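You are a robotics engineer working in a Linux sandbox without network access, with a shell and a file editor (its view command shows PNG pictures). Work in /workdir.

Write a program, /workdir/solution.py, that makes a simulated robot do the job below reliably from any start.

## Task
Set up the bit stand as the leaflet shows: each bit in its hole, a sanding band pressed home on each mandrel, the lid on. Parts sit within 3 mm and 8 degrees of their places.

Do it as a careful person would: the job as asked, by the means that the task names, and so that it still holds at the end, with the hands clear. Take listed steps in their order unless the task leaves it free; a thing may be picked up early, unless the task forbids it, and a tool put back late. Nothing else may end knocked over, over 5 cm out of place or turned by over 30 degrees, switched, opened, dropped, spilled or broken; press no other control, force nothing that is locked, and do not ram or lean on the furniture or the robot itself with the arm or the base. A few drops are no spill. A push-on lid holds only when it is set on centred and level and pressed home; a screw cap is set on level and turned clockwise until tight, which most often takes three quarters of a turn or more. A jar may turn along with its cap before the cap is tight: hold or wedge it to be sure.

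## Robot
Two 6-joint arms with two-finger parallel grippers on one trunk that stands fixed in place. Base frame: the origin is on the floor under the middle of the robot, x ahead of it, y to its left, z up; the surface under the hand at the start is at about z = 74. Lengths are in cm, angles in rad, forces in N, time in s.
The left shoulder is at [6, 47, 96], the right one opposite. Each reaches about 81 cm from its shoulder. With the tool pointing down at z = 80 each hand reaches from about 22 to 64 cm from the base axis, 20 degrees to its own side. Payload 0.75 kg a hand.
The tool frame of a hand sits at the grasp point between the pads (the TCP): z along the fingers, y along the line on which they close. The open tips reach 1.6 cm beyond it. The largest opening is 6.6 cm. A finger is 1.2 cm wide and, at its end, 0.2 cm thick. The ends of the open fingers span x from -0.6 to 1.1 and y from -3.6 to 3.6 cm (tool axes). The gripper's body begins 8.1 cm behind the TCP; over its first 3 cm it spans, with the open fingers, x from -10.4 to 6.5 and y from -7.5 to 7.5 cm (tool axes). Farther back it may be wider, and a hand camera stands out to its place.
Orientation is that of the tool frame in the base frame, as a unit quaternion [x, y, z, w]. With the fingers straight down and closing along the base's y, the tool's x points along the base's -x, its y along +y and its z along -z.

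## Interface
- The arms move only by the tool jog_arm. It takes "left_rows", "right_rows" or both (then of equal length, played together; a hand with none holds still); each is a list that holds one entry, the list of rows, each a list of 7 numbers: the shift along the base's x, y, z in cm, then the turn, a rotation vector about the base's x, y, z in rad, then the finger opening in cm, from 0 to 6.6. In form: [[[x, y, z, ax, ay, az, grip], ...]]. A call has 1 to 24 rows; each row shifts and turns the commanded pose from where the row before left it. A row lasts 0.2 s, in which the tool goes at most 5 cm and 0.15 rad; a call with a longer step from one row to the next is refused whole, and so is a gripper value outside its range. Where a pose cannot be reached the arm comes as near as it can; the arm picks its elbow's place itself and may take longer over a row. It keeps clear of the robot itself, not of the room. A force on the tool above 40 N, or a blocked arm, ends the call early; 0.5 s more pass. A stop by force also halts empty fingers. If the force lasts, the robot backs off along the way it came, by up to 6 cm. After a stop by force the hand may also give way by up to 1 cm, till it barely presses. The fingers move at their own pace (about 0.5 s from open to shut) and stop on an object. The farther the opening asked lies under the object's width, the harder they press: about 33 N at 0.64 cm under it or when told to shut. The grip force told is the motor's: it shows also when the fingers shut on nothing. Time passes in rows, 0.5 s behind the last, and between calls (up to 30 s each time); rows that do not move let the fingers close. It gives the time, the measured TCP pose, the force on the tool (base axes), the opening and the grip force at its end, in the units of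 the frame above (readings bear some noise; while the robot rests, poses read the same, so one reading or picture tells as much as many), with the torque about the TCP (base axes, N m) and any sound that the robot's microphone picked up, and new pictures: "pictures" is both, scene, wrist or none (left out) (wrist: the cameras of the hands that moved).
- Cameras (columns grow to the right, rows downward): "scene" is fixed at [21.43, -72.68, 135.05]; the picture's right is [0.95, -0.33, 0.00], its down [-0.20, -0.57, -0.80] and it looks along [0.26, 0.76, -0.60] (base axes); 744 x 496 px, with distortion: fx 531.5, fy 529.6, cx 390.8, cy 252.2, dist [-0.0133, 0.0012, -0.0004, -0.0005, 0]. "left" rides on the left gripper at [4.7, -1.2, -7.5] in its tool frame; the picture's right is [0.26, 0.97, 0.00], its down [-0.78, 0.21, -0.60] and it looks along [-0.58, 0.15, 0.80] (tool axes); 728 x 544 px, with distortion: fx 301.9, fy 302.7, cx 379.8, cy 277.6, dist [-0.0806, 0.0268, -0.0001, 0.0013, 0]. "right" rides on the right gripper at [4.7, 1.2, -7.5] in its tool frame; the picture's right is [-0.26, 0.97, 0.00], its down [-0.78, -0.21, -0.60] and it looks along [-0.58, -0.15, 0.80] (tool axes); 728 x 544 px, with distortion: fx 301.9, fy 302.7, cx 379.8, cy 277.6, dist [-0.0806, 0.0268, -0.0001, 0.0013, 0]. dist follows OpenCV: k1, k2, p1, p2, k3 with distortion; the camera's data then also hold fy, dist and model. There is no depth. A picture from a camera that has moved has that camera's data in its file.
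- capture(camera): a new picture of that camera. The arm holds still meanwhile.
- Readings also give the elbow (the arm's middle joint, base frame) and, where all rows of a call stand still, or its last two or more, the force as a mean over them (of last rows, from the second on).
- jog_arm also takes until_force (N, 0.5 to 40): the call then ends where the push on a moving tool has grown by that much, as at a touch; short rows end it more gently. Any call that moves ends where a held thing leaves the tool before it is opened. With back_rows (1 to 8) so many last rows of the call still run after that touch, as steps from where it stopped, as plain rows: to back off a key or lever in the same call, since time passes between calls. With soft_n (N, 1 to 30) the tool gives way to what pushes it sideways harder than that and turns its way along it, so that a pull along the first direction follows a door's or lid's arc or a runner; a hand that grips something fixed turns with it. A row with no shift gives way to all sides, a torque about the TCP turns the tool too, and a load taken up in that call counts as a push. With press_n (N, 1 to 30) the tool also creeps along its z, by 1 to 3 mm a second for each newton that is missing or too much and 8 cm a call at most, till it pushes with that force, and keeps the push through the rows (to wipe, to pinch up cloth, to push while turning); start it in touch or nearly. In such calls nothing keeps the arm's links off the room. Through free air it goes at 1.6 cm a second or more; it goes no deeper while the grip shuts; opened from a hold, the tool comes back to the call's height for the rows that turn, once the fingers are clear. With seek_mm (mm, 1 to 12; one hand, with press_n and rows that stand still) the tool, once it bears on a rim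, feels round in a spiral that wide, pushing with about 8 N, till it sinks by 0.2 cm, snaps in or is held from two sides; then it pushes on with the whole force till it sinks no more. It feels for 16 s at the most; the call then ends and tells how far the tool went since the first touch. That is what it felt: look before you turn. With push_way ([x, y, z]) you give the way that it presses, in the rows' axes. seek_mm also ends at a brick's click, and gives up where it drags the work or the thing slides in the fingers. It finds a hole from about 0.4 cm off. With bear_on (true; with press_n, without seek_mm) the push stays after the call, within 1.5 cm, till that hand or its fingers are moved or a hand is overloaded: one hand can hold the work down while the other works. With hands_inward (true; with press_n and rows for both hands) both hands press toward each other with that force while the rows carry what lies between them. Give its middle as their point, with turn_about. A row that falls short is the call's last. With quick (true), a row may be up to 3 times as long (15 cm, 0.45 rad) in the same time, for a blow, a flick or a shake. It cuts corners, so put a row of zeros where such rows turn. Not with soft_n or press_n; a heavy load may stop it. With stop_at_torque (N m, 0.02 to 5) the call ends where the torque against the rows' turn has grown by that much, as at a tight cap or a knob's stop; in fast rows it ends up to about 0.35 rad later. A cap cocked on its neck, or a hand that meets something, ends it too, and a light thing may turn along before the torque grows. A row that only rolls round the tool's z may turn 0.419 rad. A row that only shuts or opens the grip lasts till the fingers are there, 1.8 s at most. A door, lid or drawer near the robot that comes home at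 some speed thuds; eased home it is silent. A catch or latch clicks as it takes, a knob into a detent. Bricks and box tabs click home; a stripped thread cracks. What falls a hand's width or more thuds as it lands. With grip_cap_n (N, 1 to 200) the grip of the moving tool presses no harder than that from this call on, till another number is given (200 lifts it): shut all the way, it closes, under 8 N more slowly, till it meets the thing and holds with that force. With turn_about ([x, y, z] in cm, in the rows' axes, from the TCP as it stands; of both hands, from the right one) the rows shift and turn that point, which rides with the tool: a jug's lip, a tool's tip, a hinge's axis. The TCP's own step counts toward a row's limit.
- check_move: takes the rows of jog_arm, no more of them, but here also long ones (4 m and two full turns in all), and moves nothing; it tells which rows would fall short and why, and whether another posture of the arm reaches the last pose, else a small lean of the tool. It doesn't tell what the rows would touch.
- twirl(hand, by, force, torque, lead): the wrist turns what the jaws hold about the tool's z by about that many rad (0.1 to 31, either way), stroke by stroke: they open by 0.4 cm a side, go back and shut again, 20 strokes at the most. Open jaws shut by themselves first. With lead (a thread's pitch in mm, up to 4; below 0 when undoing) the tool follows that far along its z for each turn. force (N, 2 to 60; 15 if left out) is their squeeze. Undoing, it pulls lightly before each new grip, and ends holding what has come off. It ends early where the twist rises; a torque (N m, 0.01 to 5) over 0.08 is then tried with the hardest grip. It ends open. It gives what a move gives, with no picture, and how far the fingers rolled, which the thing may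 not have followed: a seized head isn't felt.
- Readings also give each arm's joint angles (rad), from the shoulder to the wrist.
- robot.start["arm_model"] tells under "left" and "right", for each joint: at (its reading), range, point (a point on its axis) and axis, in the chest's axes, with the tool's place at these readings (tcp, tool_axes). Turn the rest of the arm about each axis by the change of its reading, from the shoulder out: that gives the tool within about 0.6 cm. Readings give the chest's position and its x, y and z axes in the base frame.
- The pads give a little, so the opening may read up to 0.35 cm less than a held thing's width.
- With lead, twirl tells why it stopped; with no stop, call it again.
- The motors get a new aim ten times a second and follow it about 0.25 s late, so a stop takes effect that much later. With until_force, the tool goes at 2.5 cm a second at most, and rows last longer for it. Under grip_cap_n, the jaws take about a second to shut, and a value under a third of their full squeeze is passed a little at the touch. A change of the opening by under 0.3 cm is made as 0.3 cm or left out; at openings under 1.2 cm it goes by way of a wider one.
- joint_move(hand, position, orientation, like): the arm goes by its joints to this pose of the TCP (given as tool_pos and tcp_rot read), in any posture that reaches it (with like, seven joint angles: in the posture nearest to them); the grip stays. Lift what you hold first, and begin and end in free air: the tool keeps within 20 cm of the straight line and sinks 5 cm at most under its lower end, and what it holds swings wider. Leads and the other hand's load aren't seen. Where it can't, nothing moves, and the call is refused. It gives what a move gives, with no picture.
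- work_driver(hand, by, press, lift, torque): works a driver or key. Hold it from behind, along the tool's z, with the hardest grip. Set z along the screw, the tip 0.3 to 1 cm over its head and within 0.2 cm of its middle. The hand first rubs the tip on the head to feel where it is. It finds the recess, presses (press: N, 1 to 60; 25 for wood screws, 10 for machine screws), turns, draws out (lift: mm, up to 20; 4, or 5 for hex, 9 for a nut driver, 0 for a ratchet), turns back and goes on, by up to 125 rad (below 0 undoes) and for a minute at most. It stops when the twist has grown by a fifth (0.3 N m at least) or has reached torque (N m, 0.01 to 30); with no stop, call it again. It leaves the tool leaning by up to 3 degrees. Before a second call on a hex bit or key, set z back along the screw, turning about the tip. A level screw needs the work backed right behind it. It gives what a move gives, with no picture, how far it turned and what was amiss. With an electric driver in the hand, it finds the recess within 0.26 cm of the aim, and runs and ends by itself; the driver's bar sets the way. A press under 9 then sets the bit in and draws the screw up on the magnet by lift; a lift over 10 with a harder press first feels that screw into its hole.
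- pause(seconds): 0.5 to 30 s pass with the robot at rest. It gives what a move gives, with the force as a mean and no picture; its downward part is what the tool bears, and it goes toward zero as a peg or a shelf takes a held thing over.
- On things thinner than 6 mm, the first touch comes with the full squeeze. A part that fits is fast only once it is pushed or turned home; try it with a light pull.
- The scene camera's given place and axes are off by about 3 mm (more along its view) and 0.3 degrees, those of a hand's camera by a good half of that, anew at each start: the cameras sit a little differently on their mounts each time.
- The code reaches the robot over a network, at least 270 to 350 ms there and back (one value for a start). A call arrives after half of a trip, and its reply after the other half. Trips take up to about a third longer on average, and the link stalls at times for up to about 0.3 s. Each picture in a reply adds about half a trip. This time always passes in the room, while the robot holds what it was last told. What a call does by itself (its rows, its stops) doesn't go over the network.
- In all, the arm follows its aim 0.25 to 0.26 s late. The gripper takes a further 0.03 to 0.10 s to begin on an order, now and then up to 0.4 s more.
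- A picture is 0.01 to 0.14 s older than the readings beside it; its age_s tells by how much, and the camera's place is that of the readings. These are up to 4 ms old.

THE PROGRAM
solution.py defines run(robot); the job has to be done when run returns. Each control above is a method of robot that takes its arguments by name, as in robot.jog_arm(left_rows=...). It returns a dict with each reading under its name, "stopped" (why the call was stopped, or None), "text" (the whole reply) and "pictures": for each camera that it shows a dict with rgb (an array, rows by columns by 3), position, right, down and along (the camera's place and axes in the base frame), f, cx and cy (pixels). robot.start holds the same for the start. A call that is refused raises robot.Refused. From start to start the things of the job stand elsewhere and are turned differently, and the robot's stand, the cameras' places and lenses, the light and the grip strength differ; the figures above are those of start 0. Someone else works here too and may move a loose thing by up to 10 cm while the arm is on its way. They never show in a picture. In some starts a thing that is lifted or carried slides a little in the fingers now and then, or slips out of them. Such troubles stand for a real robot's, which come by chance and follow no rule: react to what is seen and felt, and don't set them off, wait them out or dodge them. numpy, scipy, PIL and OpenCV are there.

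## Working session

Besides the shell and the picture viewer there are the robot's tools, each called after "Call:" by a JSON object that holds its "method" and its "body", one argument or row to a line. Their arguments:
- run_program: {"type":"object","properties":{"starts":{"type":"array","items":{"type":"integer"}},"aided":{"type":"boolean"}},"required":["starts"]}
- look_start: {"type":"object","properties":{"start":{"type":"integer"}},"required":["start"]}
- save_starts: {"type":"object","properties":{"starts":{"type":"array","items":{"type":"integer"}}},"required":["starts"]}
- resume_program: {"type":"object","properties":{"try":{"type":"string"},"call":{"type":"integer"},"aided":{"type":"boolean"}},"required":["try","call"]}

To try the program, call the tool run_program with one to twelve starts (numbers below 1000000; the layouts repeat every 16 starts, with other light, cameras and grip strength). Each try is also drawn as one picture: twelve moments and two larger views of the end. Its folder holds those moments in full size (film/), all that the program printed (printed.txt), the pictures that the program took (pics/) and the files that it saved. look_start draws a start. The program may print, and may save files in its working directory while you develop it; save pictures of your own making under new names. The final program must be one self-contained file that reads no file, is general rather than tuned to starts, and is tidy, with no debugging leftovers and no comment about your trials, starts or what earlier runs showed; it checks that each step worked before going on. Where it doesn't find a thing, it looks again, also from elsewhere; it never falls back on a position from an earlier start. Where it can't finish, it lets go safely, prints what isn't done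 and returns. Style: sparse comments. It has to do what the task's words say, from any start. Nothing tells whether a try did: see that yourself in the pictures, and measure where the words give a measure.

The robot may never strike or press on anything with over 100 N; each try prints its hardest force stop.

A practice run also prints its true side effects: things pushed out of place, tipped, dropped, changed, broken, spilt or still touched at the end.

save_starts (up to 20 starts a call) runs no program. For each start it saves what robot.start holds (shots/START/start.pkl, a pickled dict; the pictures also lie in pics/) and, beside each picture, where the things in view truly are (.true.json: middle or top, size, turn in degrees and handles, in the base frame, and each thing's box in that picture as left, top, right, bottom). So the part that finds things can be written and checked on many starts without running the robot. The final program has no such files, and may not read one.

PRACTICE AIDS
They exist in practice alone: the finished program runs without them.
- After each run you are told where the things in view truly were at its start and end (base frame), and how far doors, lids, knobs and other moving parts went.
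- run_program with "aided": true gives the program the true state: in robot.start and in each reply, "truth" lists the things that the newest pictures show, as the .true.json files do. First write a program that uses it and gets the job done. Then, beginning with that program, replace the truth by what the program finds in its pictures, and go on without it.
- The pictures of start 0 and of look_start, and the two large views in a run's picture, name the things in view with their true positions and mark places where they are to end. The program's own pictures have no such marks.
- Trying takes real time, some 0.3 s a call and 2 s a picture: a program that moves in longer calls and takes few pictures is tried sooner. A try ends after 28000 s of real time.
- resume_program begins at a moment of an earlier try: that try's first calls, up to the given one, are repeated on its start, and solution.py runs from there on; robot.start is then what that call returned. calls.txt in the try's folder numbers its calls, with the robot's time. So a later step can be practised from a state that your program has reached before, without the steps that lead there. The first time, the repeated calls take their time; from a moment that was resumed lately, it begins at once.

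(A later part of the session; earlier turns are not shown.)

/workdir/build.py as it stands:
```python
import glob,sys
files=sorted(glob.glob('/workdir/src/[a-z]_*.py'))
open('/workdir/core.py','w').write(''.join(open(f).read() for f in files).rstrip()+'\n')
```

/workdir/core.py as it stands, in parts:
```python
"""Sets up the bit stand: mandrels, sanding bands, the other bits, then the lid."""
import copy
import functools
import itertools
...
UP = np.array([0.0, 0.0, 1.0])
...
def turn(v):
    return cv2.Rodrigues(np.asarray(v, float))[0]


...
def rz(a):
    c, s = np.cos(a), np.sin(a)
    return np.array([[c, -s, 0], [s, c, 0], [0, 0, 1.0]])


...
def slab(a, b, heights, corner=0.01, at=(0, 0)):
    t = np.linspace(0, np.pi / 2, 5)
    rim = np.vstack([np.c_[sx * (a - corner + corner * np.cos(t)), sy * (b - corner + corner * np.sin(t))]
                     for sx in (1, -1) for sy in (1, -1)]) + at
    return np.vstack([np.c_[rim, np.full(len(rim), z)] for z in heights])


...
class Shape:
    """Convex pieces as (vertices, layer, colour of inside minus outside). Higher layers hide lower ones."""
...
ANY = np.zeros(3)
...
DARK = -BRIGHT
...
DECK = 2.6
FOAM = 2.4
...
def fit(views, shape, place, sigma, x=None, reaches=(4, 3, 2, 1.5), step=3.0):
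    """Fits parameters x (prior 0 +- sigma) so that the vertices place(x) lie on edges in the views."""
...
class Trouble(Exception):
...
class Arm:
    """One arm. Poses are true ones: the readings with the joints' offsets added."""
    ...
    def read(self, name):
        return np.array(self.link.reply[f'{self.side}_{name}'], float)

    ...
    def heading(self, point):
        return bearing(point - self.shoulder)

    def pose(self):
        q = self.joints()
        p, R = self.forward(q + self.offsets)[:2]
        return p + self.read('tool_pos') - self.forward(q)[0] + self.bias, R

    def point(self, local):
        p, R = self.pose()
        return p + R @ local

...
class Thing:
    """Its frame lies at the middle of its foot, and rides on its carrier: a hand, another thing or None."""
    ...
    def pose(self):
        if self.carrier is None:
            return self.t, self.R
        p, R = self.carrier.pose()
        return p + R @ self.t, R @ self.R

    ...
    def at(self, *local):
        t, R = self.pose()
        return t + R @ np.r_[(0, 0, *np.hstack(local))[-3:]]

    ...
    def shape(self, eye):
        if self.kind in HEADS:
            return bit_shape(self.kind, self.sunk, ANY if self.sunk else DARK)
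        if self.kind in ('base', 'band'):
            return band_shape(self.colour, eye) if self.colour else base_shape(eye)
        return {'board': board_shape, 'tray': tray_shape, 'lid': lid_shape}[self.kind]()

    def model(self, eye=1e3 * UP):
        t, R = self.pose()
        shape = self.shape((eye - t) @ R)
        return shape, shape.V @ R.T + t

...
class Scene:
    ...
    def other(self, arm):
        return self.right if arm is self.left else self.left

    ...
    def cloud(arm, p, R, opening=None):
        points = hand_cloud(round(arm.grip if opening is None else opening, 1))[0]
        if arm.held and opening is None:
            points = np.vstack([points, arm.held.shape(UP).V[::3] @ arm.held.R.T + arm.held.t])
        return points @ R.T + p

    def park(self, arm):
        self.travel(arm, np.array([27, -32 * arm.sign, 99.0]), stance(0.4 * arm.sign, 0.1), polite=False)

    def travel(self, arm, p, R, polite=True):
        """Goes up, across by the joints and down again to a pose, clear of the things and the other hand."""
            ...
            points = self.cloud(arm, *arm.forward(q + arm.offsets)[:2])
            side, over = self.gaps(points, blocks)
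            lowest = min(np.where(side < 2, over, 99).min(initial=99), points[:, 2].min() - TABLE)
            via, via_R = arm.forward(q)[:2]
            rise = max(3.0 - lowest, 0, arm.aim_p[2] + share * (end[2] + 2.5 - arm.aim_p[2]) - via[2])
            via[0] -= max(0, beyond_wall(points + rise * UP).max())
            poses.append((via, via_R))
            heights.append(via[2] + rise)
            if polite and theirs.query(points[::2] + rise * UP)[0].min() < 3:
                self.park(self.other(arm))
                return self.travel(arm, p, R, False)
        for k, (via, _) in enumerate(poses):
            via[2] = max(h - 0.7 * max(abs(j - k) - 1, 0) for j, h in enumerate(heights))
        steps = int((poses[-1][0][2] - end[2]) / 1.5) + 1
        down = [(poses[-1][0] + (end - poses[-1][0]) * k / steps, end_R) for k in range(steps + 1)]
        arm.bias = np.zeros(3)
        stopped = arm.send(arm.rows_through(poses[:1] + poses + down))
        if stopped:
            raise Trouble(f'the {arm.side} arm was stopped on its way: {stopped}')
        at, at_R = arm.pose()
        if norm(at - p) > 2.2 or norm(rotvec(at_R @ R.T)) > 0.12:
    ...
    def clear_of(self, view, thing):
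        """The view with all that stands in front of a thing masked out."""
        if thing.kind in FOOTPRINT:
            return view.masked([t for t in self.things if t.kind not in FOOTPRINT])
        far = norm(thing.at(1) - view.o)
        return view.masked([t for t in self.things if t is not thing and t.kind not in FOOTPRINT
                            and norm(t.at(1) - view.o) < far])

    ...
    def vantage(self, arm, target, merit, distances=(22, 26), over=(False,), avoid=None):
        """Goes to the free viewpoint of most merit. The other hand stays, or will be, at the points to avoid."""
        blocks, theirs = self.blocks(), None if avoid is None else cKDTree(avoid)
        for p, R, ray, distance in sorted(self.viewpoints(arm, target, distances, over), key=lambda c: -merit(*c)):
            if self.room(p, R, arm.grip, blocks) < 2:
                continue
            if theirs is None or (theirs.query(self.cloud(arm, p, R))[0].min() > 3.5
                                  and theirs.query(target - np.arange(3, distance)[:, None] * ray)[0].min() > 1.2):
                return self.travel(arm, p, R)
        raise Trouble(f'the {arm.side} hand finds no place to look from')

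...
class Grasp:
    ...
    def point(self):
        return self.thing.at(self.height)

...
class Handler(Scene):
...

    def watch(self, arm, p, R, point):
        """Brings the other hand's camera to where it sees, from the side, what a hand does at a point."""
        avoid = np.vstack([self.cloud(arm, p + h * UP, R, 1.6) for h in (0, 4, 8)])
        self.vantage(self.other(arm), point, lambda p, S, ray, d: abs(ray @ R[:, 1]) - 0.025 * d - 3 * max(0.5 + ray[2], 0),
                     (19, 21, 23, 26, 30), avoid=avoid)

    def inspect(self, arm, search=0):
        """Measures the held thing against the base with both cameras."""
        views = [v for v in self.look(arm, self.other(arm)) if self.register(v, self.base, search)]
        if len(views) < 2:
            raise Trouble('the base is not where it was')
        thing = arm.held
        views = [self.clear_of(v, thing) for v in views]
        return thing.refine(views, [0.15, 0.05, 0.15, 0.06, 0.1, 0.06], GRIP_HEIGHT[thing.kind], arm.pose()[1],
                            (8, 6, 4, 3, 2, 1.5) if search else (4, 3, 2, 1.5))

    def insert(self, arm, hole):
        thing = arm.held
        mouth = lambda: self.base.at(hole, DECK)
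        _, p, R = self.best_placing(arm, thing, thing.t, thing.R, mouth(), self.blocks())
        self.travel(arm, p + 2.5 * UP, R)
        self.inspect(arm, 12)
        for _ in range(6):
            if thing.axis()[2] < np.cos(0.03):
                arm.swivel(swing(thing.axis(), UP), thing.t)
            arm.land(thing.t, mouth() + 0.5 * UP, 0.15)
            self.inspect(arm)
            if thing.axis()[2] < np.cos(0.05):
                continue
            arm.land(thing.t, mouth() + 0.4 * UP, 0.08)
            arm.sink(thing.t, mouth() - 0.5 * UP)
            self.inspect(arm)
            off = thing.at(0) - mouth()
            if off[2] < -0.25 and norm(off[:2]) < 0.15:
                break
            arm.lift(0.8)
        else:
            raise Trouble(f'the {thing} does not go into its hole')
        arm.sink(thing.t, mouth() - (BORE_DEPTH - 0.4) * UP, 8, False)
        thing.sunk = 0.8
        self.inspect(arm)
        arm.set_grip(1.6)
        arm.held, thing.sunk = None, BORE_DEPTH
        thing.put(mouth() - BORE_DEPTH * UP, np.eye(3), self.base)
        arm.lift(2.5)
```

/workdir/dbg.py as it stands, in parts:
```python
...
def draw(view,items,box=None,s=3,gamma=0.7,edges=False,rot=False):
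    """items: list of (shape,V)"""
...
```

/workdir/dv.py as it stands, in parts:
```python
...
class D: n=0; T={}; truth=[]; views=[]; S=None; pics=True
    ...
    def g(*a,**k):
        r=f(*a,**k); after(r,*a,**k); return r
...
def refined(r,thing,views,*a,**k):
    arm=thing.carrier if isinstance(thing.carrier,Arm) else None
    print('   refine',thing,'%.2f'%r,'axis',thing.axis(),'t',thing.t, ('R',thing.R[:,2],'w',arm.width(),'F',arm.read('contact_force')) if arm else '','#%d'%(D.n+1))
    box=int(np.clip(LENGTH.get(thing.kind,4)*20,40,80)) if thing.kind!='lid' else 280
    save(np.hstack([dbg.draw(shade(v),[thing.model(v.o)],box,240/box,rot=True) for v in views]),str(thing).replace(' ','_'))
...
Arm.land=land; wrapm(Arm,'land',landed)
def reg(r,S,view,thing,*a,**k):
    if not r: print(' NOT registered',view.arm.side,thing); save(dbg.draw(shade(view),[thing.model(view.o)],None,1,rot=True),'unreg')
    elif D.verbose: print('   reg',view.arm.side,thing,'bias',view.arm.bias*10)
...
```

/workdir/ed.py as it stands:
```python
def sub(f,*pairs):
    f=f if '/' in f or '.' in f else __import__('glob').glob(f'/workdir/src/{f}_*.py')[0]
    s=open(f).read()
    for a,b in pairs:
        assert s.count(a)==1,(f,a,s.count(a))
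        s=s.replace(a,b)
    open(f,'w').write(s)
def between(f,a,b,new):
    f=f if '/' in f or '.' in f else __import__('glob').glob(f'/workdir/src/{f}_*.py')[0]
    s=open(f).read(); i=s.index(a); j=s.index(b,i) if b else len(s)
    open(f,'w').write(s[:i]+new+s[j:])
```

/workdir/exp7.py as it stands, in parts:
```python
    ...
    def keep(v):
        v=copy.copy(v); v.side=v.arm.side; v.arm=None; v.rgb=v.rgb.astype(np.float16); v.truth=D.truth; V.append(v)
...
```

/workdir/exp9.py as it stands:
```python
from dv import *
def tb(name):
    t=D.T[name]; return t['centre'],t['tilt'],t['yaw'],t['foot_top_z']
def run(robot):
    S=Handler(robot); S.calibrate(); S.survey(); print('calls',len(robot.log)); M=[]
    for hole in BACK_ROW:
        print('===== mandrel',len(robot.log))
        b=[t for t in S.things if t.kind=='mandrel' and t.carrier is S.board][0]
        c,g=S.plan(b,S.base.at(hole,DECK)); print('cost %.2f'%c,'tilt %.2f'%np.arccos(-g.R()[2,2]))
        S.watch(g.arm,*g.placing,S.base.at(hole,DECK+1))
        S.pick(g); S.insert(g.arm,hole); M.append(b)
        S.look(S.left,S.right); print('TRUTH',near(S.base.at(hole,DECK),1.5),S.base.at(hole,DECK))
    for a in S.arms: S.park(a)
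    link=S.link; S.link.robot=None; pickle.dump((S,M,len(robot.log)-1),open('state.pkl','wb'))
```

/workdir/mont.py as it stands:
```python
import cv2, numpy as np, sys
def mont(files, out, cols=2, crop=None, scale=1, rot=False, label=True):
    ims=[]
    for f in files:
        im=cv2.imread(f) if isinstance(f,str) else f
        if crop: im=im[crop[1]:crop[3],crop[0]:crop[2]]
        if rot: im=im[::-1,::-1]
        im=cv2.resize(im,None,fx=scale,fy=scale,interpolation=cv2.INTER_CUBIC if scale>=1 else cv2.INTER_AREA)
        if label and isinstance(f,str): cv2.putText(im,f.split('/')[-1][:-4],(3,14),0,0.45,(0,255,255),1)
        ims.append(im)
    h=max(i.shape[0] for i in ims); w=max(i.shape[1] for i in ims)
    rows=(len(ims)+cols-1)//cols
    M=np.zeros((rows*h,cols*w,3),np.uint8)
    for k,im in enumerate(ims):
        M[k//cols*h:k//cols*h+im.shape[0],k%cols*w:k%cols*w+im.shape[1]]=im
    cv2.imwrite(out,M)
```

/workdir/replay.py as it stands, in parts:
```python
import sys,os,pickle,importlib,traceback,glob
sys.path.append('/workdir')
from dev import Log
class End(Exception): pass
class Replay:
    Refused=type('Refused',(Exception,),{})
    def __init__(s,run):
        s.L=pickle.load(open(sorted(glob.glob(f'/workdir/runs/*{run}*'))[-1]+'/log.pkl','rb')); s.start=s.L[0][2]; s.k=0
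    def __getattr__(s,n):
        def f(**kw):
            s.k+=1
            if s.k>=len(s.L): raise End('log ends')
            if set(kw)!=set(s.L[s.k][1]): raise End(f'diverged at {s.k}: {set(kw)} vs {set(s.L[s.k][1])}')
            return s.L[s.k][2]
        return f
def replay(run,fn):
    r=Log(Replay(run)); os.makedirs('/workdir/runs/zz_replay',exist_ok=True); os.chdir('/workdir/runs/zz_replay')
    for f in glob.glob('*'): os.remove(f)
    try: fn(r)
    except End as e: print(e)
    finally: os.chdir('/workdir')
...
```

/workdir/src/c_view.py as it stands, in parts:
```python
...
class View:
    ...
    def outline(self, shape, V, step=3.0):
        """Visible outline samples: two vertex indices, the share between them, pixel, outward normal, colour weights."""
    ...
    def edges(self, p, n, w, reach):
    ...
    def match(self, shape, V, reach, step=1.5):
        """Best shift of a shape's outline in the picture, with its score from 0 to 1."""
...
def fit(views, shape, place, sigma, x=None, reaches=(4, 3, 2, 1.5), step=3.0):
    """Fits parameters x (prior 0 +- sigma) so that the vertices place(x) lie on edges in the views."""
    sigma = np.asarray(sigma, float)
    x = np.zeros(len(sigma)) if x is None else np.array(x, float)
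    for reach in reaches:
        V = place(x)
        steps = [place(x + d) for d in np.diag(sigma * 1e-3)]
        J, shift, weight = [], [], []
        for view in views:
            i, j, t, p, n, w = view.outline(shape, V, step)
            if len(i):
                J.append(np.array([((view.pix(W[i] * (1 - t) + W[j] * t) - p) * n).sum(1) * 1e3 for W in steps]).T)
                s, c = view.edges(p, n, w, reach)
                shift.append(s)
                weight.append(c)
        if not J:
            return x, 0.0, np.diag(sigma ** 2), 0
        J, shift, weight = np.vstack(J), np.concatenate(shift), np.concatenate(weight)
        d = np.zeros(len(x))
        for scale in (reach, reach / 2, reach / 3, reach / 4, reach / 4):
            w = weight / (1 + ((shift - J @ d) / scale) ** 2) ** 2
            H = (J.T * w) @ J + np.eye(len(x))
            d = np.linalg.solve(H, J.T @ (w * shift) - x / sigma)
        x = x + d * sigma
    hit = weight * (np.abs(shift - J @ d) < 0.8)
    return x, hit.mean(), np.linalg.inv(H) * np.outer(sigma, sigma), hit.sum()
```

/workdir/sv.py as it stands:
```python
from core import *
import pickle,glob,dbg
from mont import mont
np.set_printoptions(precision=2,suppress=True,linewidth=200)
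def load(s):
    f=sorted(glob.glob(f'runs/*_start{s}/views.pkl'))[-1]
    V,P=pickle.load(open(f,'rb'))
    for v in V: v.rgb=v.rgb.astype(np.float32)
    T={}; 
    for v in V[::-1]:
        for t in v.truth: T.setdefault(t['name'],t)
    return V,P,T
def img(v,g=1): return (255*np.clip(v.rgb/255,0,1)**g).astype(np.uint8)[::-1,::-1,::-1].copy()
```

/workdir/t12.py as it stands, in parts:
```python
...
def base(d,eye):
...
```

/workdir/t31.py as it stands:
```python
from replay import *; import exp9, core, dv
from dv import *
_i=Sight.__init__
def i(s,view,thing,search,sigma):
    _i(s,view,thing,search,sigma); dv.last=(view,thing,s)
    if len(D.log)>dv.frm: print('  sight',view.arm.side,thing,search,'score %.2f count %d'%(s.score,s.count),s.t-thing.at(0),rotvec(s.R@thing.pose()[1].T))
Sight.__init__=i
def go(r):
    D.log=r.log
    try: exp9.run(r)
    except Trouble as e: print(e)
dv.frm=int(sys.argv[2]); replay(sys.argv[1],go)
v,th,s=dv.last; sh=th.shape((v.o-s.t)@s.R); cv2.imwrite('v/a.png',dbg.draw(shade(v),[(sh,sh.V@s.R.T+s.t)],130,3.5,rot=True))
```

View /workdir/v/a.png

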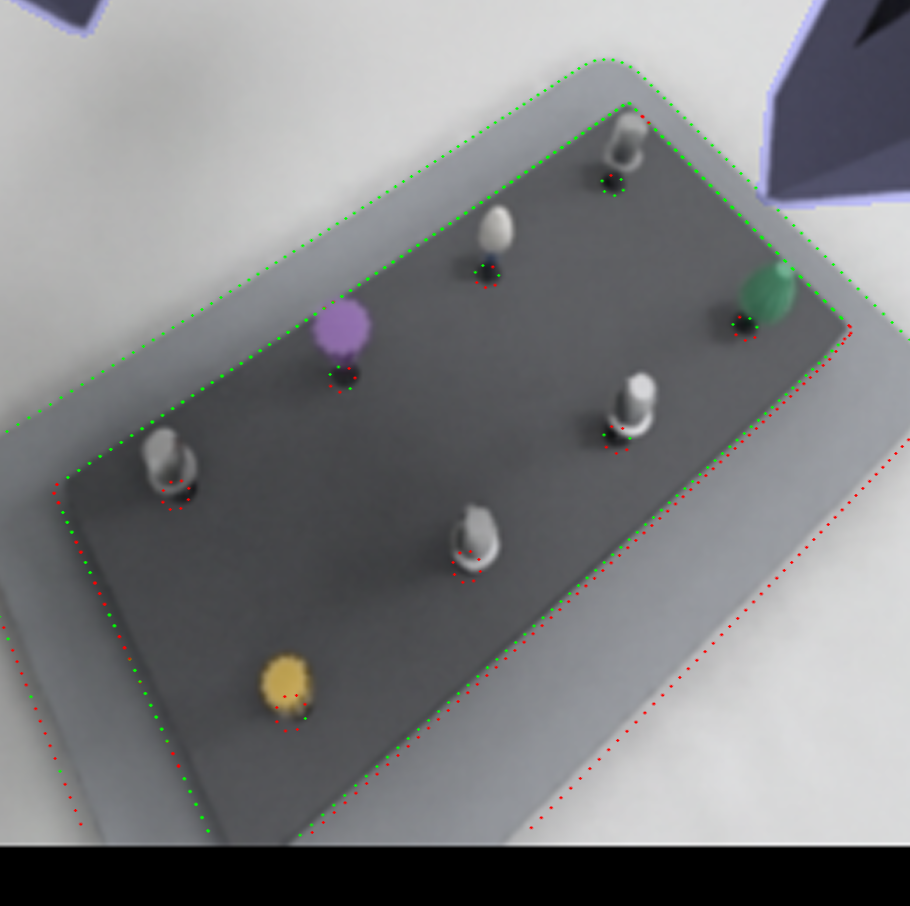

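```bash
cd /workdir && cat >> t31.py <<'E'
v=copy.copy(v); v.arm=None; th=Thing(th.kind,*th.pose()); pickle.dump((v,th,s.t,s.R),open('v/case.pkl','wb'))
E
python t31.py 025_start14 0 >/dev/null; cat > t32.py <<'E'
from dv import *
v,th,t,R=pickle.load(open('v/case.pkl','rb')); sh=th.shape(UP)
t,R=th.pose(); V=sh.V@R.T; x=None
print(v.match(*th.model(v.o),14,2))
for reach in (10,8,6,4,3,10,10,10,6,4,3,2,2):
    x,sc,C,n=fit([v],sh,lambda x:V@turn(x[3:]).T+t+x[:3],[.4]*3+[.02]*3,x=x,reaches=(reach,)); print(reach,x*[1,1,1,100,100,100],'%.2f'%sc)
cv2.imwrite('v/a.png',dbg.draw(v,[(sh,V@turn(x[3:]).T+t+x[:3])],170,2.5,rot=True))
E
python t32.py
```

```text
(array([ 0, -2]), np.float64(0.787953697845495))
10 [-0.05  0.07  0.03 -0.62 -0.52  0.27] 0.74
8 [-0.05  0.08  0.03 -0.63 -0.46  0.3 ] 0.74
6 [-0.05  0.07  0.03 -0.72 -0.45  0.27] 0.74
4 [-0.05  0.07  0.03 -0.77 -0.46  0.27] 0.73
3 [-0.06  0.07  0.04 -0.59 -0.39  0.3 ] 0.72
10 [-0.05  0.08  0.04 -0.5  -0.49  0.34] 0.73
10 [-0.05  0.08  0.03 -0.52 -0.49  0.32] 0.72
10 [-0.05  0.08  0.04 -0.53 -0.47  0.33] 0.72
6 [-0.05  0.08  0.03 -0.74 -0.47  0.28] 0.74
4 [-0.05  0.07  0.03 -0.71 -0.44  0.29] 0.73
3 [-0.06  0.07  0.04 -0.54 -0.33  0.3 ] 0.72
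2 [-0.1   0.07  0.1  -0.07  0.36  0.22] 0.64
2 [-0.11  0.09  0.13  0.13  0.83  0.18] 0.65
```

```bash
cd /workdir && cat > t32.py <<'E'
from dv import *
v,th,t,R=pickle.load(open('v/case.pkl','rb')); sh=th.shape(UP)
t,R=th.pose(); V=sh.V@R.T; x=None
x,sc,C,n=fit([v],sh,lambda x:V@turn(x[3:]).T+t+x[:3],[.4]*3+[.02]*3,x=x,reaches=(10,8,6,6))
W=V@turn(x[3:]).T+t+x[:3]
im=dbg.draw(v,[(sh,W)],(0,0,728,330),2)
i,j,tt,p,n,w=v.outline(sh,W,5); s,c=v.edges(p,n,w,4)
for q,a,b,nn in zip(p,s,c,n):
    if b>.3: cv2.line(im,tuple(np.int32(q*2)),tuple(np.int32(q*2+nn*a*20)),(255,0,255),1)
cv2.imwrite('v/a.png',im); print(v.dist,v.f,v.c,v.o-t)
E
python t32.py
```

```text
[-0.08  0.03 -0.    0.    0.  ] [301.9 302.7] [379.8 277.6] [-4.43  5.46 23.85]
```

View /workdir/v/a.png

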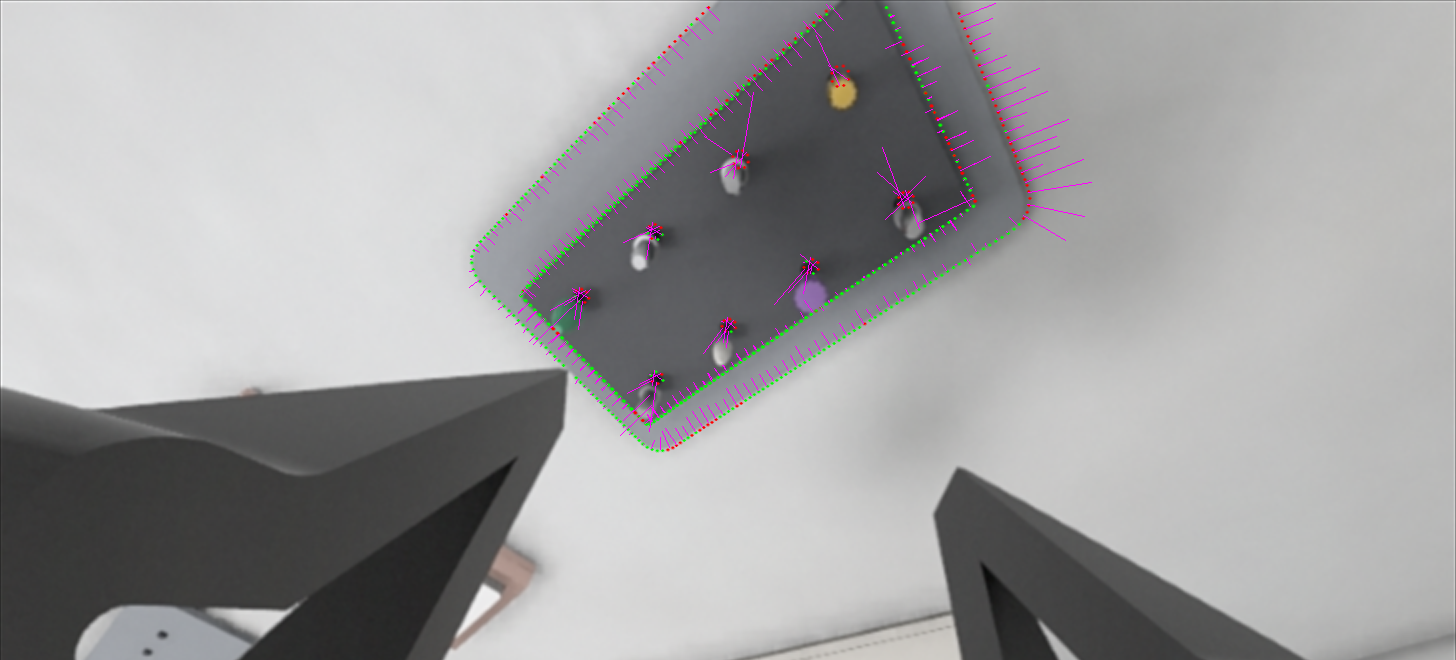

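```bash
cd /workdir && python - <<'E'
from ed import *
sub('c',("for scale in (reach, reach / 2, reach / 3, reach / 4, reach / 4):","for scale in np.maximum(reach / np.array([1, 2, 3, 4, 4]), 1.0):"))
E
python build.py; cat > t33.py <<'E'
from sv import *
np.set_printoptions(precision=3)
def board(s):
    return Shape([(np.vstack([slab(9+s[0],5.5+s[1],[0],1.0+s[7]),slab(9+s[0]+s[2],5.5+s[1]+s[2],[0.8+s[3]],1.0+s[7])]),0,DARK),(slab(7.2+s[4],3.4+s[5],(0.8+s[3],FOAM+s[6])),1,DARK),
       (slab(7.2+s[4],3.4+s[5],[FOAM+s[6]]),2,ANY)])
def tray(s):
    return Shape([(np.vstack([slab(9.5+s[0],8.5+s[1],[0],1.0+s[7]),slab(9.5+s[0]+s[2],8.5+s[1]+s[2],[0.8+s[3]],1.0+s[7])]),0,DARK)])
DATA=[load(s) for s in range(16)]
for name,f,idx in (('board',board,(4,5,6,7)),('tray',tray,(0,2,3))):
  s0=np.zeros(8); sg=np.array([.1]*6+[.001,.2])
  for it in range(4):
    H=np.zeros((8,8)); g=np.zeros(8); sc=[]; Z=[]
    for V,P,T in DATA:
        t,R=P[name]
        if name=='tray' and abs(R[0,0])>.5: continue
        for k in idx:
            v=V[k]; sh=f(s0)
            x,score,C,n=fit([v],sh,lambda x:sh.V@R.T@turn(x[3:]).T+t+x[:3],[.3,.3,.1,.005,.005,.01],reaches=(8,6,4,3))
            if score<.5 or n<100: continue
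            x,score2,C,n=fit([v],sh,lambda x:f(s0+x[6:]).V@R.T@turn(x[3:6]).T+t+x[:3],np.r_[.3,.3,.05,.002,.002,.01,sg],x=np.r_[x,np.zeros(8)],reaches=(3,2))
            W=np.linalg.inv(C[6:,6:]); H+=W-np.diag(sg**-2.); g+=W@x[6:]; sc.append(score); Z.append(x[2])
    s0=s0+np.linalg.solve(H+np.diag(sg**-2.),g); print(name,len(sc),'%.2f'%np.mean(sc),'z %.2f'%np.mean(Z),s0)
E
python t33.py
```

```text
board 64 0.81 z -0.00 [-0.    -0.03  -0.016  0.03   0.004 -0.018 -0.001 -0.033]
board 64 0.83 z 0.00 [ 0.012 -0.03  -0.024  0.041  0.016 -0.018 -0.003 -0.045]
board 64 0.83 z 0.00 [ 0.02  -0.028 -0.024  0.04   0.022 -0.016 -0.004 -0.041]
board 64 0.83 z -0.00 [ 0.021 -0.028 -0.024  0.039  0.024 -0.016 -0.005 -0.041]
tray 36 0.89 z -0.00 [ 0.083  0.049 -0.001 -0.236  0.     0.     0.     0.03 ]
tray 36 0.90 z 0.00 [ 0.11   0.076 -0.005 -0.298  0.     0.     0.     0.043]
tray 36 0.90 z 0.00 [ 0.12   0.085 -0.008 -0.316  0.     0.     0.     0.045]
tray 36 0.90 z 0.00 [ 0.122  0.087 -0.009 -0.32   0.     0.     0.     0.045]
```

```bash
cd /workdir && python - <<'E'
from ed import *
sub('g',('''            if polite and theirs.query(points[::2] + rise * UP)[0].min() < 3:
                self.park(self.other(arm))
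''','''            if polite and theirs.query(points[::2] + rise * UP)[0].min() < 3:
                if self.other(arm).held:
                    raise Blocked(f'the {arm.side} hand cannot get past the other')
                self.park(self.other(arm))
'''),
('''                return self.travel(arm, p, R)
        raise Trouble(f'the {arm.side} hand finds''','''                with contextlib.suppress(Blocked):
                    return self.travel(arm, p, R)
        raise Trouble(f'the {arm.side} hand finds'''))
sub('d',('''    pass

''','''    pass


class Blocked(Trouble):
    pass

'''))
sub('a',("import copy\n","import contextlib\nimport copy\n"))
between('h',"    def watch(self","    def inspect(",'''    def watch(self, arm, point):
        """Brings the other hand's camera to where it sees, from the side, what a hand does at a point."""
        p, R = arm.pose()
        avoid = np.vstack([self.cloud(arm, p + h * UP, R, 1.6) for h in (-3, 0, 3)])
        self.vantage(self.other(arm), point, lambda p, S, ray, d: abs(ray @ R[:, 1]) - 0.025 * d - 3 * max(0.5 + ray[2], 0),
                     (19, 21, 23, 26, 30), avoid=avoid)

''')
sub('h',('''        self.travel(arm, p + 2.5 * UP, R)
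''','''        self.travel(arm, p + 2.5 * UP, R)
        self.watch(arm, mouth() + UP)
'''))
sub('exp9.py',("        S.watch(g.arm,*g.placing,S.base.at(hole,DECK+1))\n",""))
sub('dv.py',("    if not r: print(' NOT registered',view.arm.side,thing);","    if not r: print(' NOT registered',view.arm.side,thing,'#%d'%(D.n+1)); keep(S.clear_of(view,thing),thing);"),
("def reg(r,","def keep(v,th):\n    v=copy.copy(v); v.arm=None; pickle.dump((v,Thing(th.kind,*th.pose(),None,th.colour)),open(f'case{D.n+1}.pkl','wb'))\ndef reg(r,"))
E
python build.py
```

```text
(no output)
```

Call:
{"method": "run_program", "body": {
  "starts": [14,4,13],
  "aided": true
}}

```text
start 14: the program ran to its end; ended at 722 s after 302 calls; force stops 0; side effects: none; picture: runs/026_start14/film.png
truly, at the start (base frame, cm): bit stand base middle [48.9, 0.5, 75.3], turned 7.0 degrees; ceramic flame bit middle [51.1, 24.6, 77.1], turned -90.0 degrees; carbide barrel bit middle [47.1, 31.9, 77.0], turned -90.0 degrees; silicone polisher bit middle [47.0, 21.1, 77.2], turned -90.0 degrees; nylon brush bit middle [51.0, 28.3, 77.1], turned -90.0 degrees; band mandrel middle [47.1, 28.3, 77.0], turned -90.0 degrees; band mandrel middle [47.1, 24.7, 77.0], turned -90.0 degrees; band mandrel middle [51.1, 31.8, 77.0], turned -90.0 degrees; band mandrel middle [51.1, 21.0, 77.0], turned -90.0 degrees; bit stand lid middle [53.7, -26.8, 77.7], turned -89.0 degrees; brown sanding band middle [48.0, -10.4, 74.4], turned -33.0 degrees; pink sanding band middle [39.7, -14.9, 74.4], turned 84.0 degrees; blue sanding band middle [42.1, -11.9, 74.4], turned -117.0 degrees; bit board middle [49.1, 26.4, 75.2], turned -90.0 degrees; band board middle [50.7, -26.9, 74.6], turned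 -89.0 degrees
truly, at the end (base frame, cm): bit stand base middle [48.9, 0.5, 75.3], turned 7.0 degrees; ceramic flame bit middle [51.1, 24.8, 77.1], turned -89.0 degrees; carbide barrel bit middle [47.0, 31.9, 77.0], turned -89.0 degrees; silicone polisher bit middle [47.0, 21.2, 77.2], turned -89.0 degrees; nylon brush bit middle [51.0, 28.4, 77.1], turned -89.0 degrees; band mandrel middle [47.0, 2.0, 77.0], turned -116.0 degrees; band mandrel middle [43.7, 1.5, 77.0], turned -113.0 degrees; band mandrel middle [53.7, 2.9, 77.0], turned -87.0 degrees; band mandrel middle [50.4, 2.5, 77.0], turned -106.0 degrees; bit stand lid middle [53.7, -26.8, 77.7], turned -89.0 degrees; brown sanding band middle [48.0, -10.4, 74.4], turned -33.0 degrees; yellow sanding band middle [49.9, -38.6, 74.4], turned -15.0 degrees; pink sanding band middle [39.7, -14.9, 74.4], turned 84.0 degrees; blue sanding band middle [42.1, -11.9, 74.4], turned -117.0 degrees; bit board middle [49.0, 26.5, 75.2], turned -89.0 degrees; band board middle [50.7, -26.9, 74.6], turned -89.0 degrees

start 4: the program ran to its end; ended at 400 s after 140 calls; force stops 0; side effects: fb mandrel1 is still touched; picture: runs/026_start4/film.png
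truly, at the start (base frame, cm): bit stand base middle [51.6, 6.6, 75.3], turned -157.0 degrees; ceramic flame bit middle [53.8, 29.4, 77.1], turned -104.0 degrees; carbide barrel bit middle [51.6, 37.3, 77.0], turned -104.0 degrees; silicone polisher bit middle [49.0, 26.9, 77.2], turned -104.0 degrees; nylon brush bit middle [54.6, 32.9, 77.1], turned -104.0 degrees; band mandrel middle [50.8, 33.8, 77.0], turned -104.0 degrees; band mandrel middle [49.9, 30.3, 77.0], turned -104.0 degrees; band mandrel middle [55.5, 36.3, 77.0], turned -104.0 degrees; band mandrel middle [52.9, 25.9, 77.0], turned -104.0 degrees; bit stand lid middle [52.2, -27.1, 77.7], turned -91.0 degrees; brown sanding band middle [51.0, -6.4, 74.4], turned 117.0 degrees; yellow sanding band middle [47.1, -12.9, 74.4], turned -86.0 degrees; pink sanding band middle [32.2, -5.5, 74.4], turned -166.0 degrees; blue sanding band middle [36.6, -5.9, 74.4], turned -120.0 degrees; bit board middle [52.3, 31.6, 75.2], turned -104.0 degrees; bit stand leaflet middle [76.8, 9.4, 87.3], turned -93.0 degrees
truly, at the end (base frame, cm): bit stand base middle [51.6, 6.6, 75.3], turned -157.0 degrees; ceramic flame bit middle [53.8, 29.3, 77.1], turned -104.0 degrees; carbide barrel bit middle [51.6, 37.3, 77.0], turned -104.0 degrees; silicone polisher bit middle [49.0, 26.9, 77.2], turned -104.0 degrees; nylon brush bit middle [54.6, 32.9, 77.1], turned -104.0 degrees; band mandrel middle [50.8, 33.8, 77.0], turned -104.0 degrees; band mandrel middle [56.9, 7.0, 77.3], turned -84.0 degrees; band mandrel middle [55.5, 36.3, 77.0], turned -104.0 degrees; band mandrel middle [52.9, 25.8, 77.0], turned -104.0 degrees; bit stand lid middle [52.2, -27.1, 77.7], turned -91.0 degrees; brown sanding band middle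 [51.0, -6.4, 74.4], turned 117.0 degrees; yellow sanding band middle [47.1, -12.9, 74.4], turned -86.0 degrees; pink sanding band middle [32.2, -5.5, 74.4], turned -166.0 degrees; blue sanding band middle [36.6, -5.9, 74.4], turned -120.0 degrees; bit stand leaflet middle [76.8, 9.4, 87.3], turned -93.0 degrees; band board middle [49.2, -27.1, 74.6], turned -91.0 degrees

start 13: the program ran to its end; ended at 670 s after 283 calls; force stops 0; side effects: none; picture: runs/026_start13/film.png
truly, at the start (base frame, cm): bit stand base middle [48.9, 5.2, 75.3], turned 37.0 degrees; ceramic flame bit middle [54.2, 25.0, 77.1], turned -86.0 degrees; silicone polisher bit middle [50.4, 21.1, 77.2], turned -86.0 degrees; nylon brush bit middle [53.8, 28.6, 77.1], turned -86.0 degrees; band mandrel middle [49.9, 28.3, 77.0], turned -86.0 degrees; band mandrel middle [50.2, 24.7, 77.0], turned -86.0 degrees; band mandrel middle [53.6, 32.2, 77.0], turned -86.0 degrees; band mandrel middle [54.5, 21.4, 77.0], turned -86.0 degrees; bit stand lid middle [55.2, -33.1, 77.7], turned 103.0 degrees; brown sanding band middle [50.2, -7.3, 74.4], turned 3.0 degrees; yellow sanding band middle [33.1, -17.6, 74.4], turned 8.0 degrees; pink sanding band middle [60.4, -8.5, 74.4], turned 17.0 degrees; blue sanding band middle [36.5, -36.0, 74.4], turned -180.0 degrees; bit board middle [52.0, 26.6, 75.2], turned -86.0 degrees; band board middle [52.7, -27.9, 74.6], turned -94.0 degrees
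truly, at the end (base frame, cm): bit stand base middle [48.9, 5.2, 75.3], turned 37.0 degrees; ceramic flame bit middle [54.1, 24.9, 77.1], turned -86.0 degrees; carbide barrel bit middle [49.6, 31.8, 77.0], turned -86.0 degrees; silicone polisher bit middle [50.4, 21.0, 77.1], turned -86.0 degrees; nylon brush bit middle [53.8, 28.5, 77.1], turned -86.0 degrees; band mandrel middle [46.6, 5.5, 77.0], turned -118.0 degrees; band mandrel middle [43.8, 3.5, 77.0], turned -108.0 degrees; band mandrel middle [51.9, 9.7, 77.0], turned -107.0 degrees; band mandrel middle [49.2, 7.7, 77.0], turned -99.0 degrees; bit stand lid middle [55.2, -33.1, 77.7], turned 103.0 degrees; brown sanding band middle [50.2, -7.3, 74.4], turned 3.0 degrees; yellow sanding band middle [33.1, -17.6, 74.4], turned 8.0 degrees; pink sanding band middle [60.4, -8.5, 74.4], turned 17.0 degrees; blue sanding band middle [36.5, -36.0, 74.4], turned -180.0 degrees; bit board middle [52.0, 26.5, 75.2], turned -86.0 degrees; band board middle [52.7, -27.9, 74.6], turned -94.0 degrees
```

```bash
cd /workdir && for s in 14 4 13; do echo; grep -E "TRUTH|Trouble|Error|====|sink False|NOT|STOP" runs/026_start$s/out.txt; done
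```

```text
===== mandrel 81
TRUTH [('band mandrel', [43.7, 1.5, 77.0], 2, -113.0)] [42.96  1.51 76.6 ]
===== mandrel 127
TRUTH [('band mandrel', [47.0, 2.0, 77.0], 2, -116.0)] [46.33  1.93 76.6 ]
===== mandrel 175
   sink False [ 0.71 -1.92  6.11] push 6.7 calls 6
TRUTH [('band mandrel', [50.4, 2.5, 77.0], 2, -106.0)] [49.7   2.35 76.6 ]
===== mandrel 254
TRUTH [('band mandrel', [53.7, 2.9, 77.0], 2, -87.0)] [53.08  2.78 76.6 ]

===== mandrel 73
   sink False [ 2.04 -1.22  3.21] push 7.7 calls 9
 NOT registered left base #15
    raise Trouble('the base is not where it was')
core.Trouble: the base is not where it was

===== mandrel 77
TRUTH [('band mandrel', [43.8, 3.5, 77.0], 0, -108.0)] [43.79  3.56 76.6 ]
===== mandrel 117
   sink False [ 0.89 -1.04  5.85] push 9.1 calls 7
TRUTH [('band mandrel', [46.6, 5.5, 77.0], 3, -118.0)] [46.5  5.6 76.6]
===== mandrel 194
TRUTH [('band mandrel', [49.2, 7.7, 77.0], 2, -99.0)] [49.22  7.64 76.6 ]
===== mandrel 236
TRUTH [('band mandrel', [51.9, 9.7, 77.0], 2, -107.0)] [51.94  9.69 76.6 ]
```

```bash
cd /workdir && grep -B7 -A4 "sink False" runs/026_start*/out.txt | grep -v grip | cut -c6-10,15-16,26-175 | sed 's/array//g'; python - <<'E'
from mont import mont; import glob
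f=sorted(glob.glob('runs/026_start4/d01[1-5]*')); mont(f,'v/a.png',3,scale=.55)
E
```

```text
026_s13   refine mandrel 0.77 axis [ 0.03 -0.02  1.  ] t [ 1.26 -0.01  4.35] ('R', ([-0.31,  0.01, -0.95]), 'w', 0.44, 'F', ([ 0.1, -1.2,  1.5])) #
026_s13   land True [-0.32 -0.41  0.59] calls 7
026_s13   refine mandrel 0.74 axis [-0.06  0.05  1.  ] t [ 1.13 -0.    4.17] ('R', ([-0.23, -0.  , -0.97]), 'w', 0.44, 'F', ([ 1.8, -2.8,  1.6])) #
026_s13   land True [-0.19 -1.56  1.13] calls 3
026_s13   refine mandrel 0.71 axis [-0.01  0.01  1.  ] t [1.01 0.01 4.26] ('R', ([-0.22, -0.  , -0.98]), 'w', 0.44, 'F', ([ 3.1, -2.8,  1. ])) #17
026_s13   land True [ 0.12  0.82 -0.07] calls 2
026_s13   sink False [ 0.89 -1.04  5.85] push 9.1 calls 7
026_s13   refine mandrel 0.68 axis [-0.07  0.07  1.  ] t [0.84 0.   4.17] ('R', ([-0.15, -0.01, -0.99]), 'w', 0.44, 'F', ([ 5.4, -3.6,  6.9])) #18
026_s13   land True [-1.27 -1.11  0.5 ] calls 8
026_s13   refine mandrel 0.60 axis [-0.04  0.04  1.  ] t [0.76 0.01 4.17] ('R', ([-0.12, -0.01, -0.99]), 'w', 0.44, 'F', ([ 1.5, -2.1,  0.9])) #19
026_s13   land True [-0.1  -0.38 -0.44] calls 7

026_s14   refine mandrel 0.89 axis [0.   0.01 1.  ] t [1.53 0.   4.05] ('R', ([-0.36, -0.01, -0.93]), 'w', 0.45, 'F', ([-0.9,  1.2,  1.9])) #20
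026_s14   land True [ 0.96  1.08 -0.86] calls 5
026_s14   refine mandrel 0.81 axis [-0.03  0.03  1.  ] t [1.39 0.02 4.06] ('R', ([-0.32, -0.02, -0.95]), 'w', 0.45, 'F', ([ 1.4, -1.8,  1.3])) #21
026_s14   land False [-0.13 -1.24  1.32] calls 12
026_s14   sink False [ 0.71 -1.92  6.11] push 6.7 calls 6
026_s14   refine mandrel 0.75 axis [-0.06  0.07  1.  ] t [1.27 0.01 4.12] ('R', ([-0.29, -0.01, -0.96]), 'w', 0.45, 'F', ([-2.1,  1.4,  6.5])) #22
026_s14   land True [-0.4  -0.78  0.84] calls 3
026_s14   refine mandrel 0.78 axis [-0.03  0.02  1.  ] t [1.19 0.02 4.14] ('R', ([-0.27, -0.02, -0.96]), 'w', 0.45, 'F', ([ 3.7, -3.3,  0.5])) #23
026_s14   land False [-1.05  0.51 -2.24] calls 12

026_s4/  refine mandrel 0.86 axis [0.   0.01 1.  ] t [1.91 0.   4.03] ('R', ([-0.48, -0.  , -0.88]), 'w', 0.46, 'F', ([0.7, 0.3, 2.7])) #9
026_s4/  land True [ 0.27 -1.35  0.5 ] calls 2
026_s4/  refine mandrel 0.81 axis [0.01 0.   1.  ] t [ 2.   -0.    3.93] ('R', ([-0.49, -0.  , -0.87]), 'w', 0.46, 'F', ([ 0.3, -0.9,  2.2])) #10
026_s4/  land True [-0.37 -0.74  0.39] calls 6
026_s4/  sink False [ 2.04 -1.22  3.21] push 7.7 calls 9
026_s4/  refine mandrel 0.72 axis [ 0.03 -0.01  1.  ] t [ 2.09 -0.01  3.88] ('R', ([-0.52,  0.  , -0.86]), 'w', 0.46, 'F', ([ 0.9, -0.2,  7.1])) #1
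026_s4/  land True [ 0.7   0.13 -0.29] calls 4
026_s4/  refine mandrel 0.85 axis [-0.07  0.04  1.  ] t [ 1.94 -0.01  3.94] ('R', ([-0.47, -0.  , -0.88]), 'w', 0.46, 'F', ([ 1.5, -1.1,  2.1])) #1
026_s4/  land True [-0.34  0.59 -0.7 ] calls 7
```

View /workdir/v/a.png

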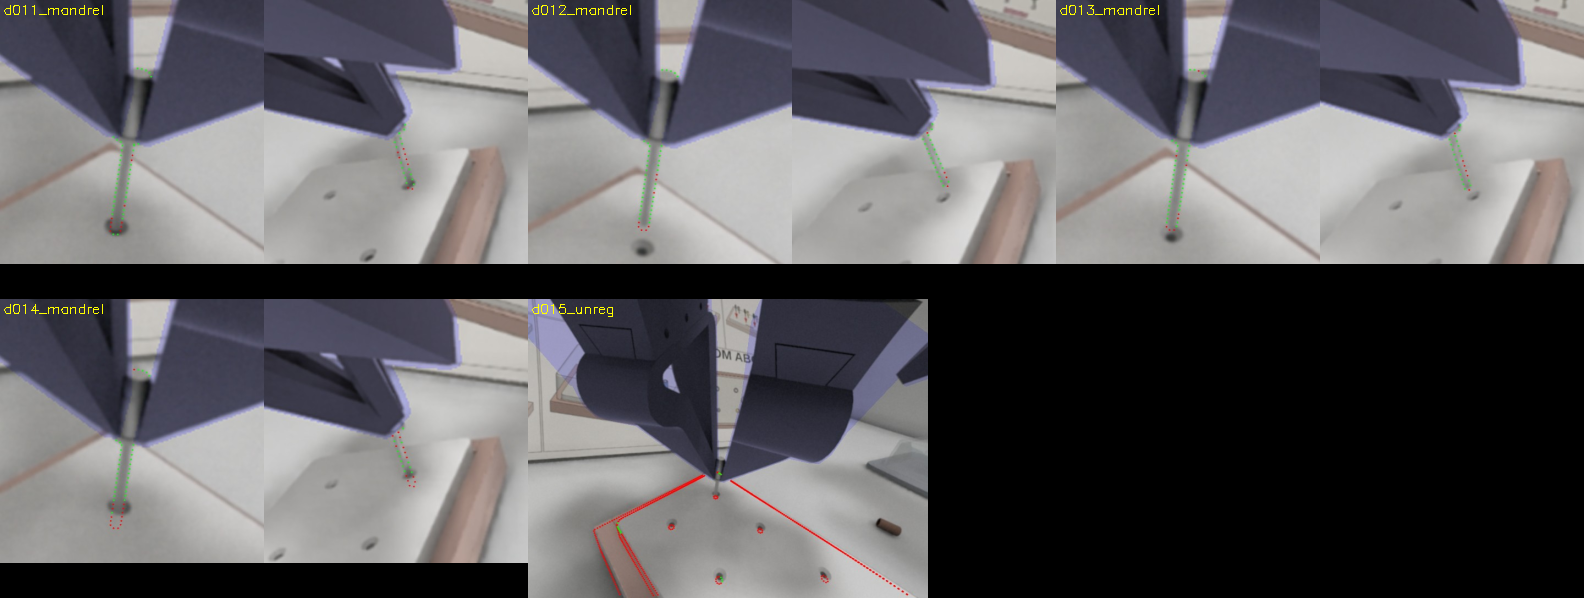

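```bash
cd /workdir && cat > t34.py <<'E'
from replay import *; import exp9, core, dv, io, contextlib
from dv import *
D.pics=False; out=sys.stdout
def traced(f,name):
    def g(arm,local,goal,*a,**k):
        tr=[]; F=rz(arm.heading(goal)); old=Arm.shift
        def sh(s,*m,**kw): r=old(s,*m,**kw); tr.append([*(arm.point(local)-goal)@F*10,arm.read('contact_force')[2]]); return r
        tr.append([*(arm.point(local)-goal)@F*10,arm.read('contact_force')[2]])
        Arm.shift=sh
        try: r=f(arm,local,goal,*a,**k)
        finally: Arm.shift=old
        if arm.held: print(name,r,' | '.join('%.1f %.1f %.1f f%.0f'%tuple(x) for x in tr),file=out)
        return r
    return g
Arm.sink=traced(Arm.sink,'sink'); Arm.land=traced(Arm.land,'land')
with contextlib.redirect_stdout(io.StringIO()):
    try: replay(sys.argv[1],exp9.run)
    except Exception as e: print(repr(e),file=out)
E
python t34.py 026_start14 | cut -c1-260
```

```text
land True -1.6 -1.3 18.9 f2 | -0.0 1.4 0.7 f2
land True -0.2 2.1 1.2 f2 | 2.5 0.9 1.1 f3 | -2.5 0.5 -3.2 f6 | -0.9 -2.4 0.7 f1 | 0.3 -0.5 2.0 f2 | 1.8 2.0 2.8 f2 | -0.2 -2.0 -1.9 f2 | -0.3 1.1 -1.3 f1 | -2.5 1.0 -2.5 f1 | 1.4 -1.2 2.6 f1 | 0.6 0.4 0.8 f2
sink True 0.6 0.4 9.8 f2 | 0.4 0.4 9.4 f2 | 1.2 0.6 9.3 f2 | 0.5 0.6 6.7 f2 | -0.5 0.4 4.9 f2 | 0.1 0.2 4.4 f4 | 0.2 -0.2 2.6 f2 | 0.3 -0.1 0.4 f3 | 0.3 -0.3 -0.4 f2
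sink True -0.7 0.0 6.1 f1 | -0.8 0.3 5.0 f3 | -1.2 0.1 1.5 f2 | -1.0 0.2 1.2 f0 | -1.3 0.3 -1.0 f2
land True -4.9 0.6 19.4 f0 | 3.8 0.4 4.2 f2 | -0.7 -0.5 -5.1 f3 | -0.8 0.9 -1.1 f1
land True -1.2 1.3 -2.1 f0 | 0.8 0.2 2.2 f1 | -0.2 0.1 0.1 f0
sink True -0.2 0.1 9.1 f0 | -0.1 -0.0 9.0 f1 | 0.3 -0.0 8.9 f2 | 0.7 -0.0 7.9 f1 | 0.3 -0.3 6.1 f2 | -0.6 -0.0 4.3 f2 | -0.3 -0.0 4.1 f3 | 0.3 -0.2 3.4 f1 | 0.2 -0.5 2.1 f3 | 0.1 -0.3 0.7 f2 | 0.3 -0.4 0.5 f2 | -0.1 -0.4 -0.8 f2
sink True 1.4 0.1 7.3 f2 | 0.9 0.3 5.3 f2 | 0.7 0.2 4.2 f2 | 0.8 0.2 2.4 f0 | 1.0 0.4 1.6 f2 | 1.0 0.5 1.3 f2 | 1.0 0.5 0.6 f2 | 1.1 0.5 -0.9 f1
land True -4.3 -1.8 21.2 f2 | 0.7 2.1 3.1 f3 | 0.6 1.8 -0.4 f2 | -2.2 -1.4 -4.6 f1 | 2.5 -1.0 3.7 f2 | -0.1 1.4 -0.9 f2
land False 0.5 2.0 -0.4 f1 | 0.2 -1.7 -0.7 f2 | -0.8 0.2 -4.6 f2 | -2.0 1.0 -2.2 f1 | 1.2 1.2 3.7 f0 | -0.6 -1.8 -0.7 f1 | 2.0 1.0 3.6 f2 | -2.4 0.1 -4.1 f-0 | 1.5 -0.9 3.4 f0 | -1.1 -1.2 -1.7 f1 | 0.5 1.9 1.7 f1 | -1.0 0.1 -1.8 f1 | 0.8 -1.0 1.3 f2
sink False 0.8 -1.0 10.3 f2 | 1.1 -1.2 10.0 f2 | 1.2 -0.9 8.7 f2 | 0.9 -0.9 8.4 f2 | 0.6 -1.0 6.2 f3 | 0.9 -1.0 6.2 f4 | 1.9 -0.8 6.1 f9
land True 4.8 1.9 14.5 f0 | 0.7 3.6 0.1 f1 | -1.0 -0.5 -2.6 f1 | 0.3 -0.8 0.8 f-0
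land False 1.0 -0.8 1.4 f0 | -0.2 -0.8 -1.3 f-0 | 1.6 -0.9 2.8 f0 | 0.2 0.1 -2.3 f1 | -0.0 2.0 -1.4 f1 | -1.7 0.2 -2.9 f-1 | 2.5 0.2 5.4 f0 | -0.6 -2.0 -2.6 f1 | -1.3 0.7 -1.5 f-0 | 1.5 0.4 3.0 f0 | -1.6 0.2 -3.2 f-1 | 1.3 -1.2 3.5 f0 | -1.1 -0.4 -2.2 f1
sink True -1.1 -0.4 6.8 f1 | -1.1 -0.3 6.5 f1 | -1.1 -0.3 6.5 f2 | -0.2 -0.5 5.5 f1 | 0.3 -0.4 4.5 f2 | 0.4 -0.1 4.4 f3 | 0.1 -0.0 2.2 f2 | 0.9 0.0 2.0 f4 | 1.2 -0.1 0.7 f1 | 0.6 -0.2 -1.8 f1
sink True 0.1 0.1 4.8 f2 | -0.2 0.1 4.6 f1 | 0.2 0.1 4.6 f2 | 0.5 0.1 3.1 f2 | 0.4 0.3 1.7 f2 | 0.5 0.2 0.0 f3
land True -3.5 -1.1 20.7 f2 | 3.5 0.7 2.8 f2 | -1.0 -0.3 -5.6 f1 | -2.4 -0.4 -4.1 f-1 | 2.4 1.0 4.9 f2 | -1.8 -0.5 -3.1 f1 | -0.8 -0.2 0.1 f-0
land True 0.6 0.2 0.8 f-0
sink True 0.6 0.2 9.8 f-0 | 0.9 0.1 9.8 f2 | 1.5 0.1 9.9 f1 | 0.1 0.2 7.7 f1 | 0.6 0.2 7.8 f2 | 0.2 0.0 6.2 f1 | 0.5 0.0 6.1 f2 | 0.5 0.1 5.8 f1 | 0.5 -0.2 4.8 f2 | 0.3 -0.2 2.6 f1 | 0.3 -0.2 2.4 f3 | 0.1 -0.2 1.2 f3 | 0.2 -0.2 -0.2 f2
sink True -0.2 -0.0 6.6 f2 | -0.4 -0.0 5.5 f2 | -0.3 0.0 4.2 f2 | -0.0 0.0 3.0 f1 | -0.1 -0.0 0.8 f2 | 0.2 -0.1 -0.8 f1
```

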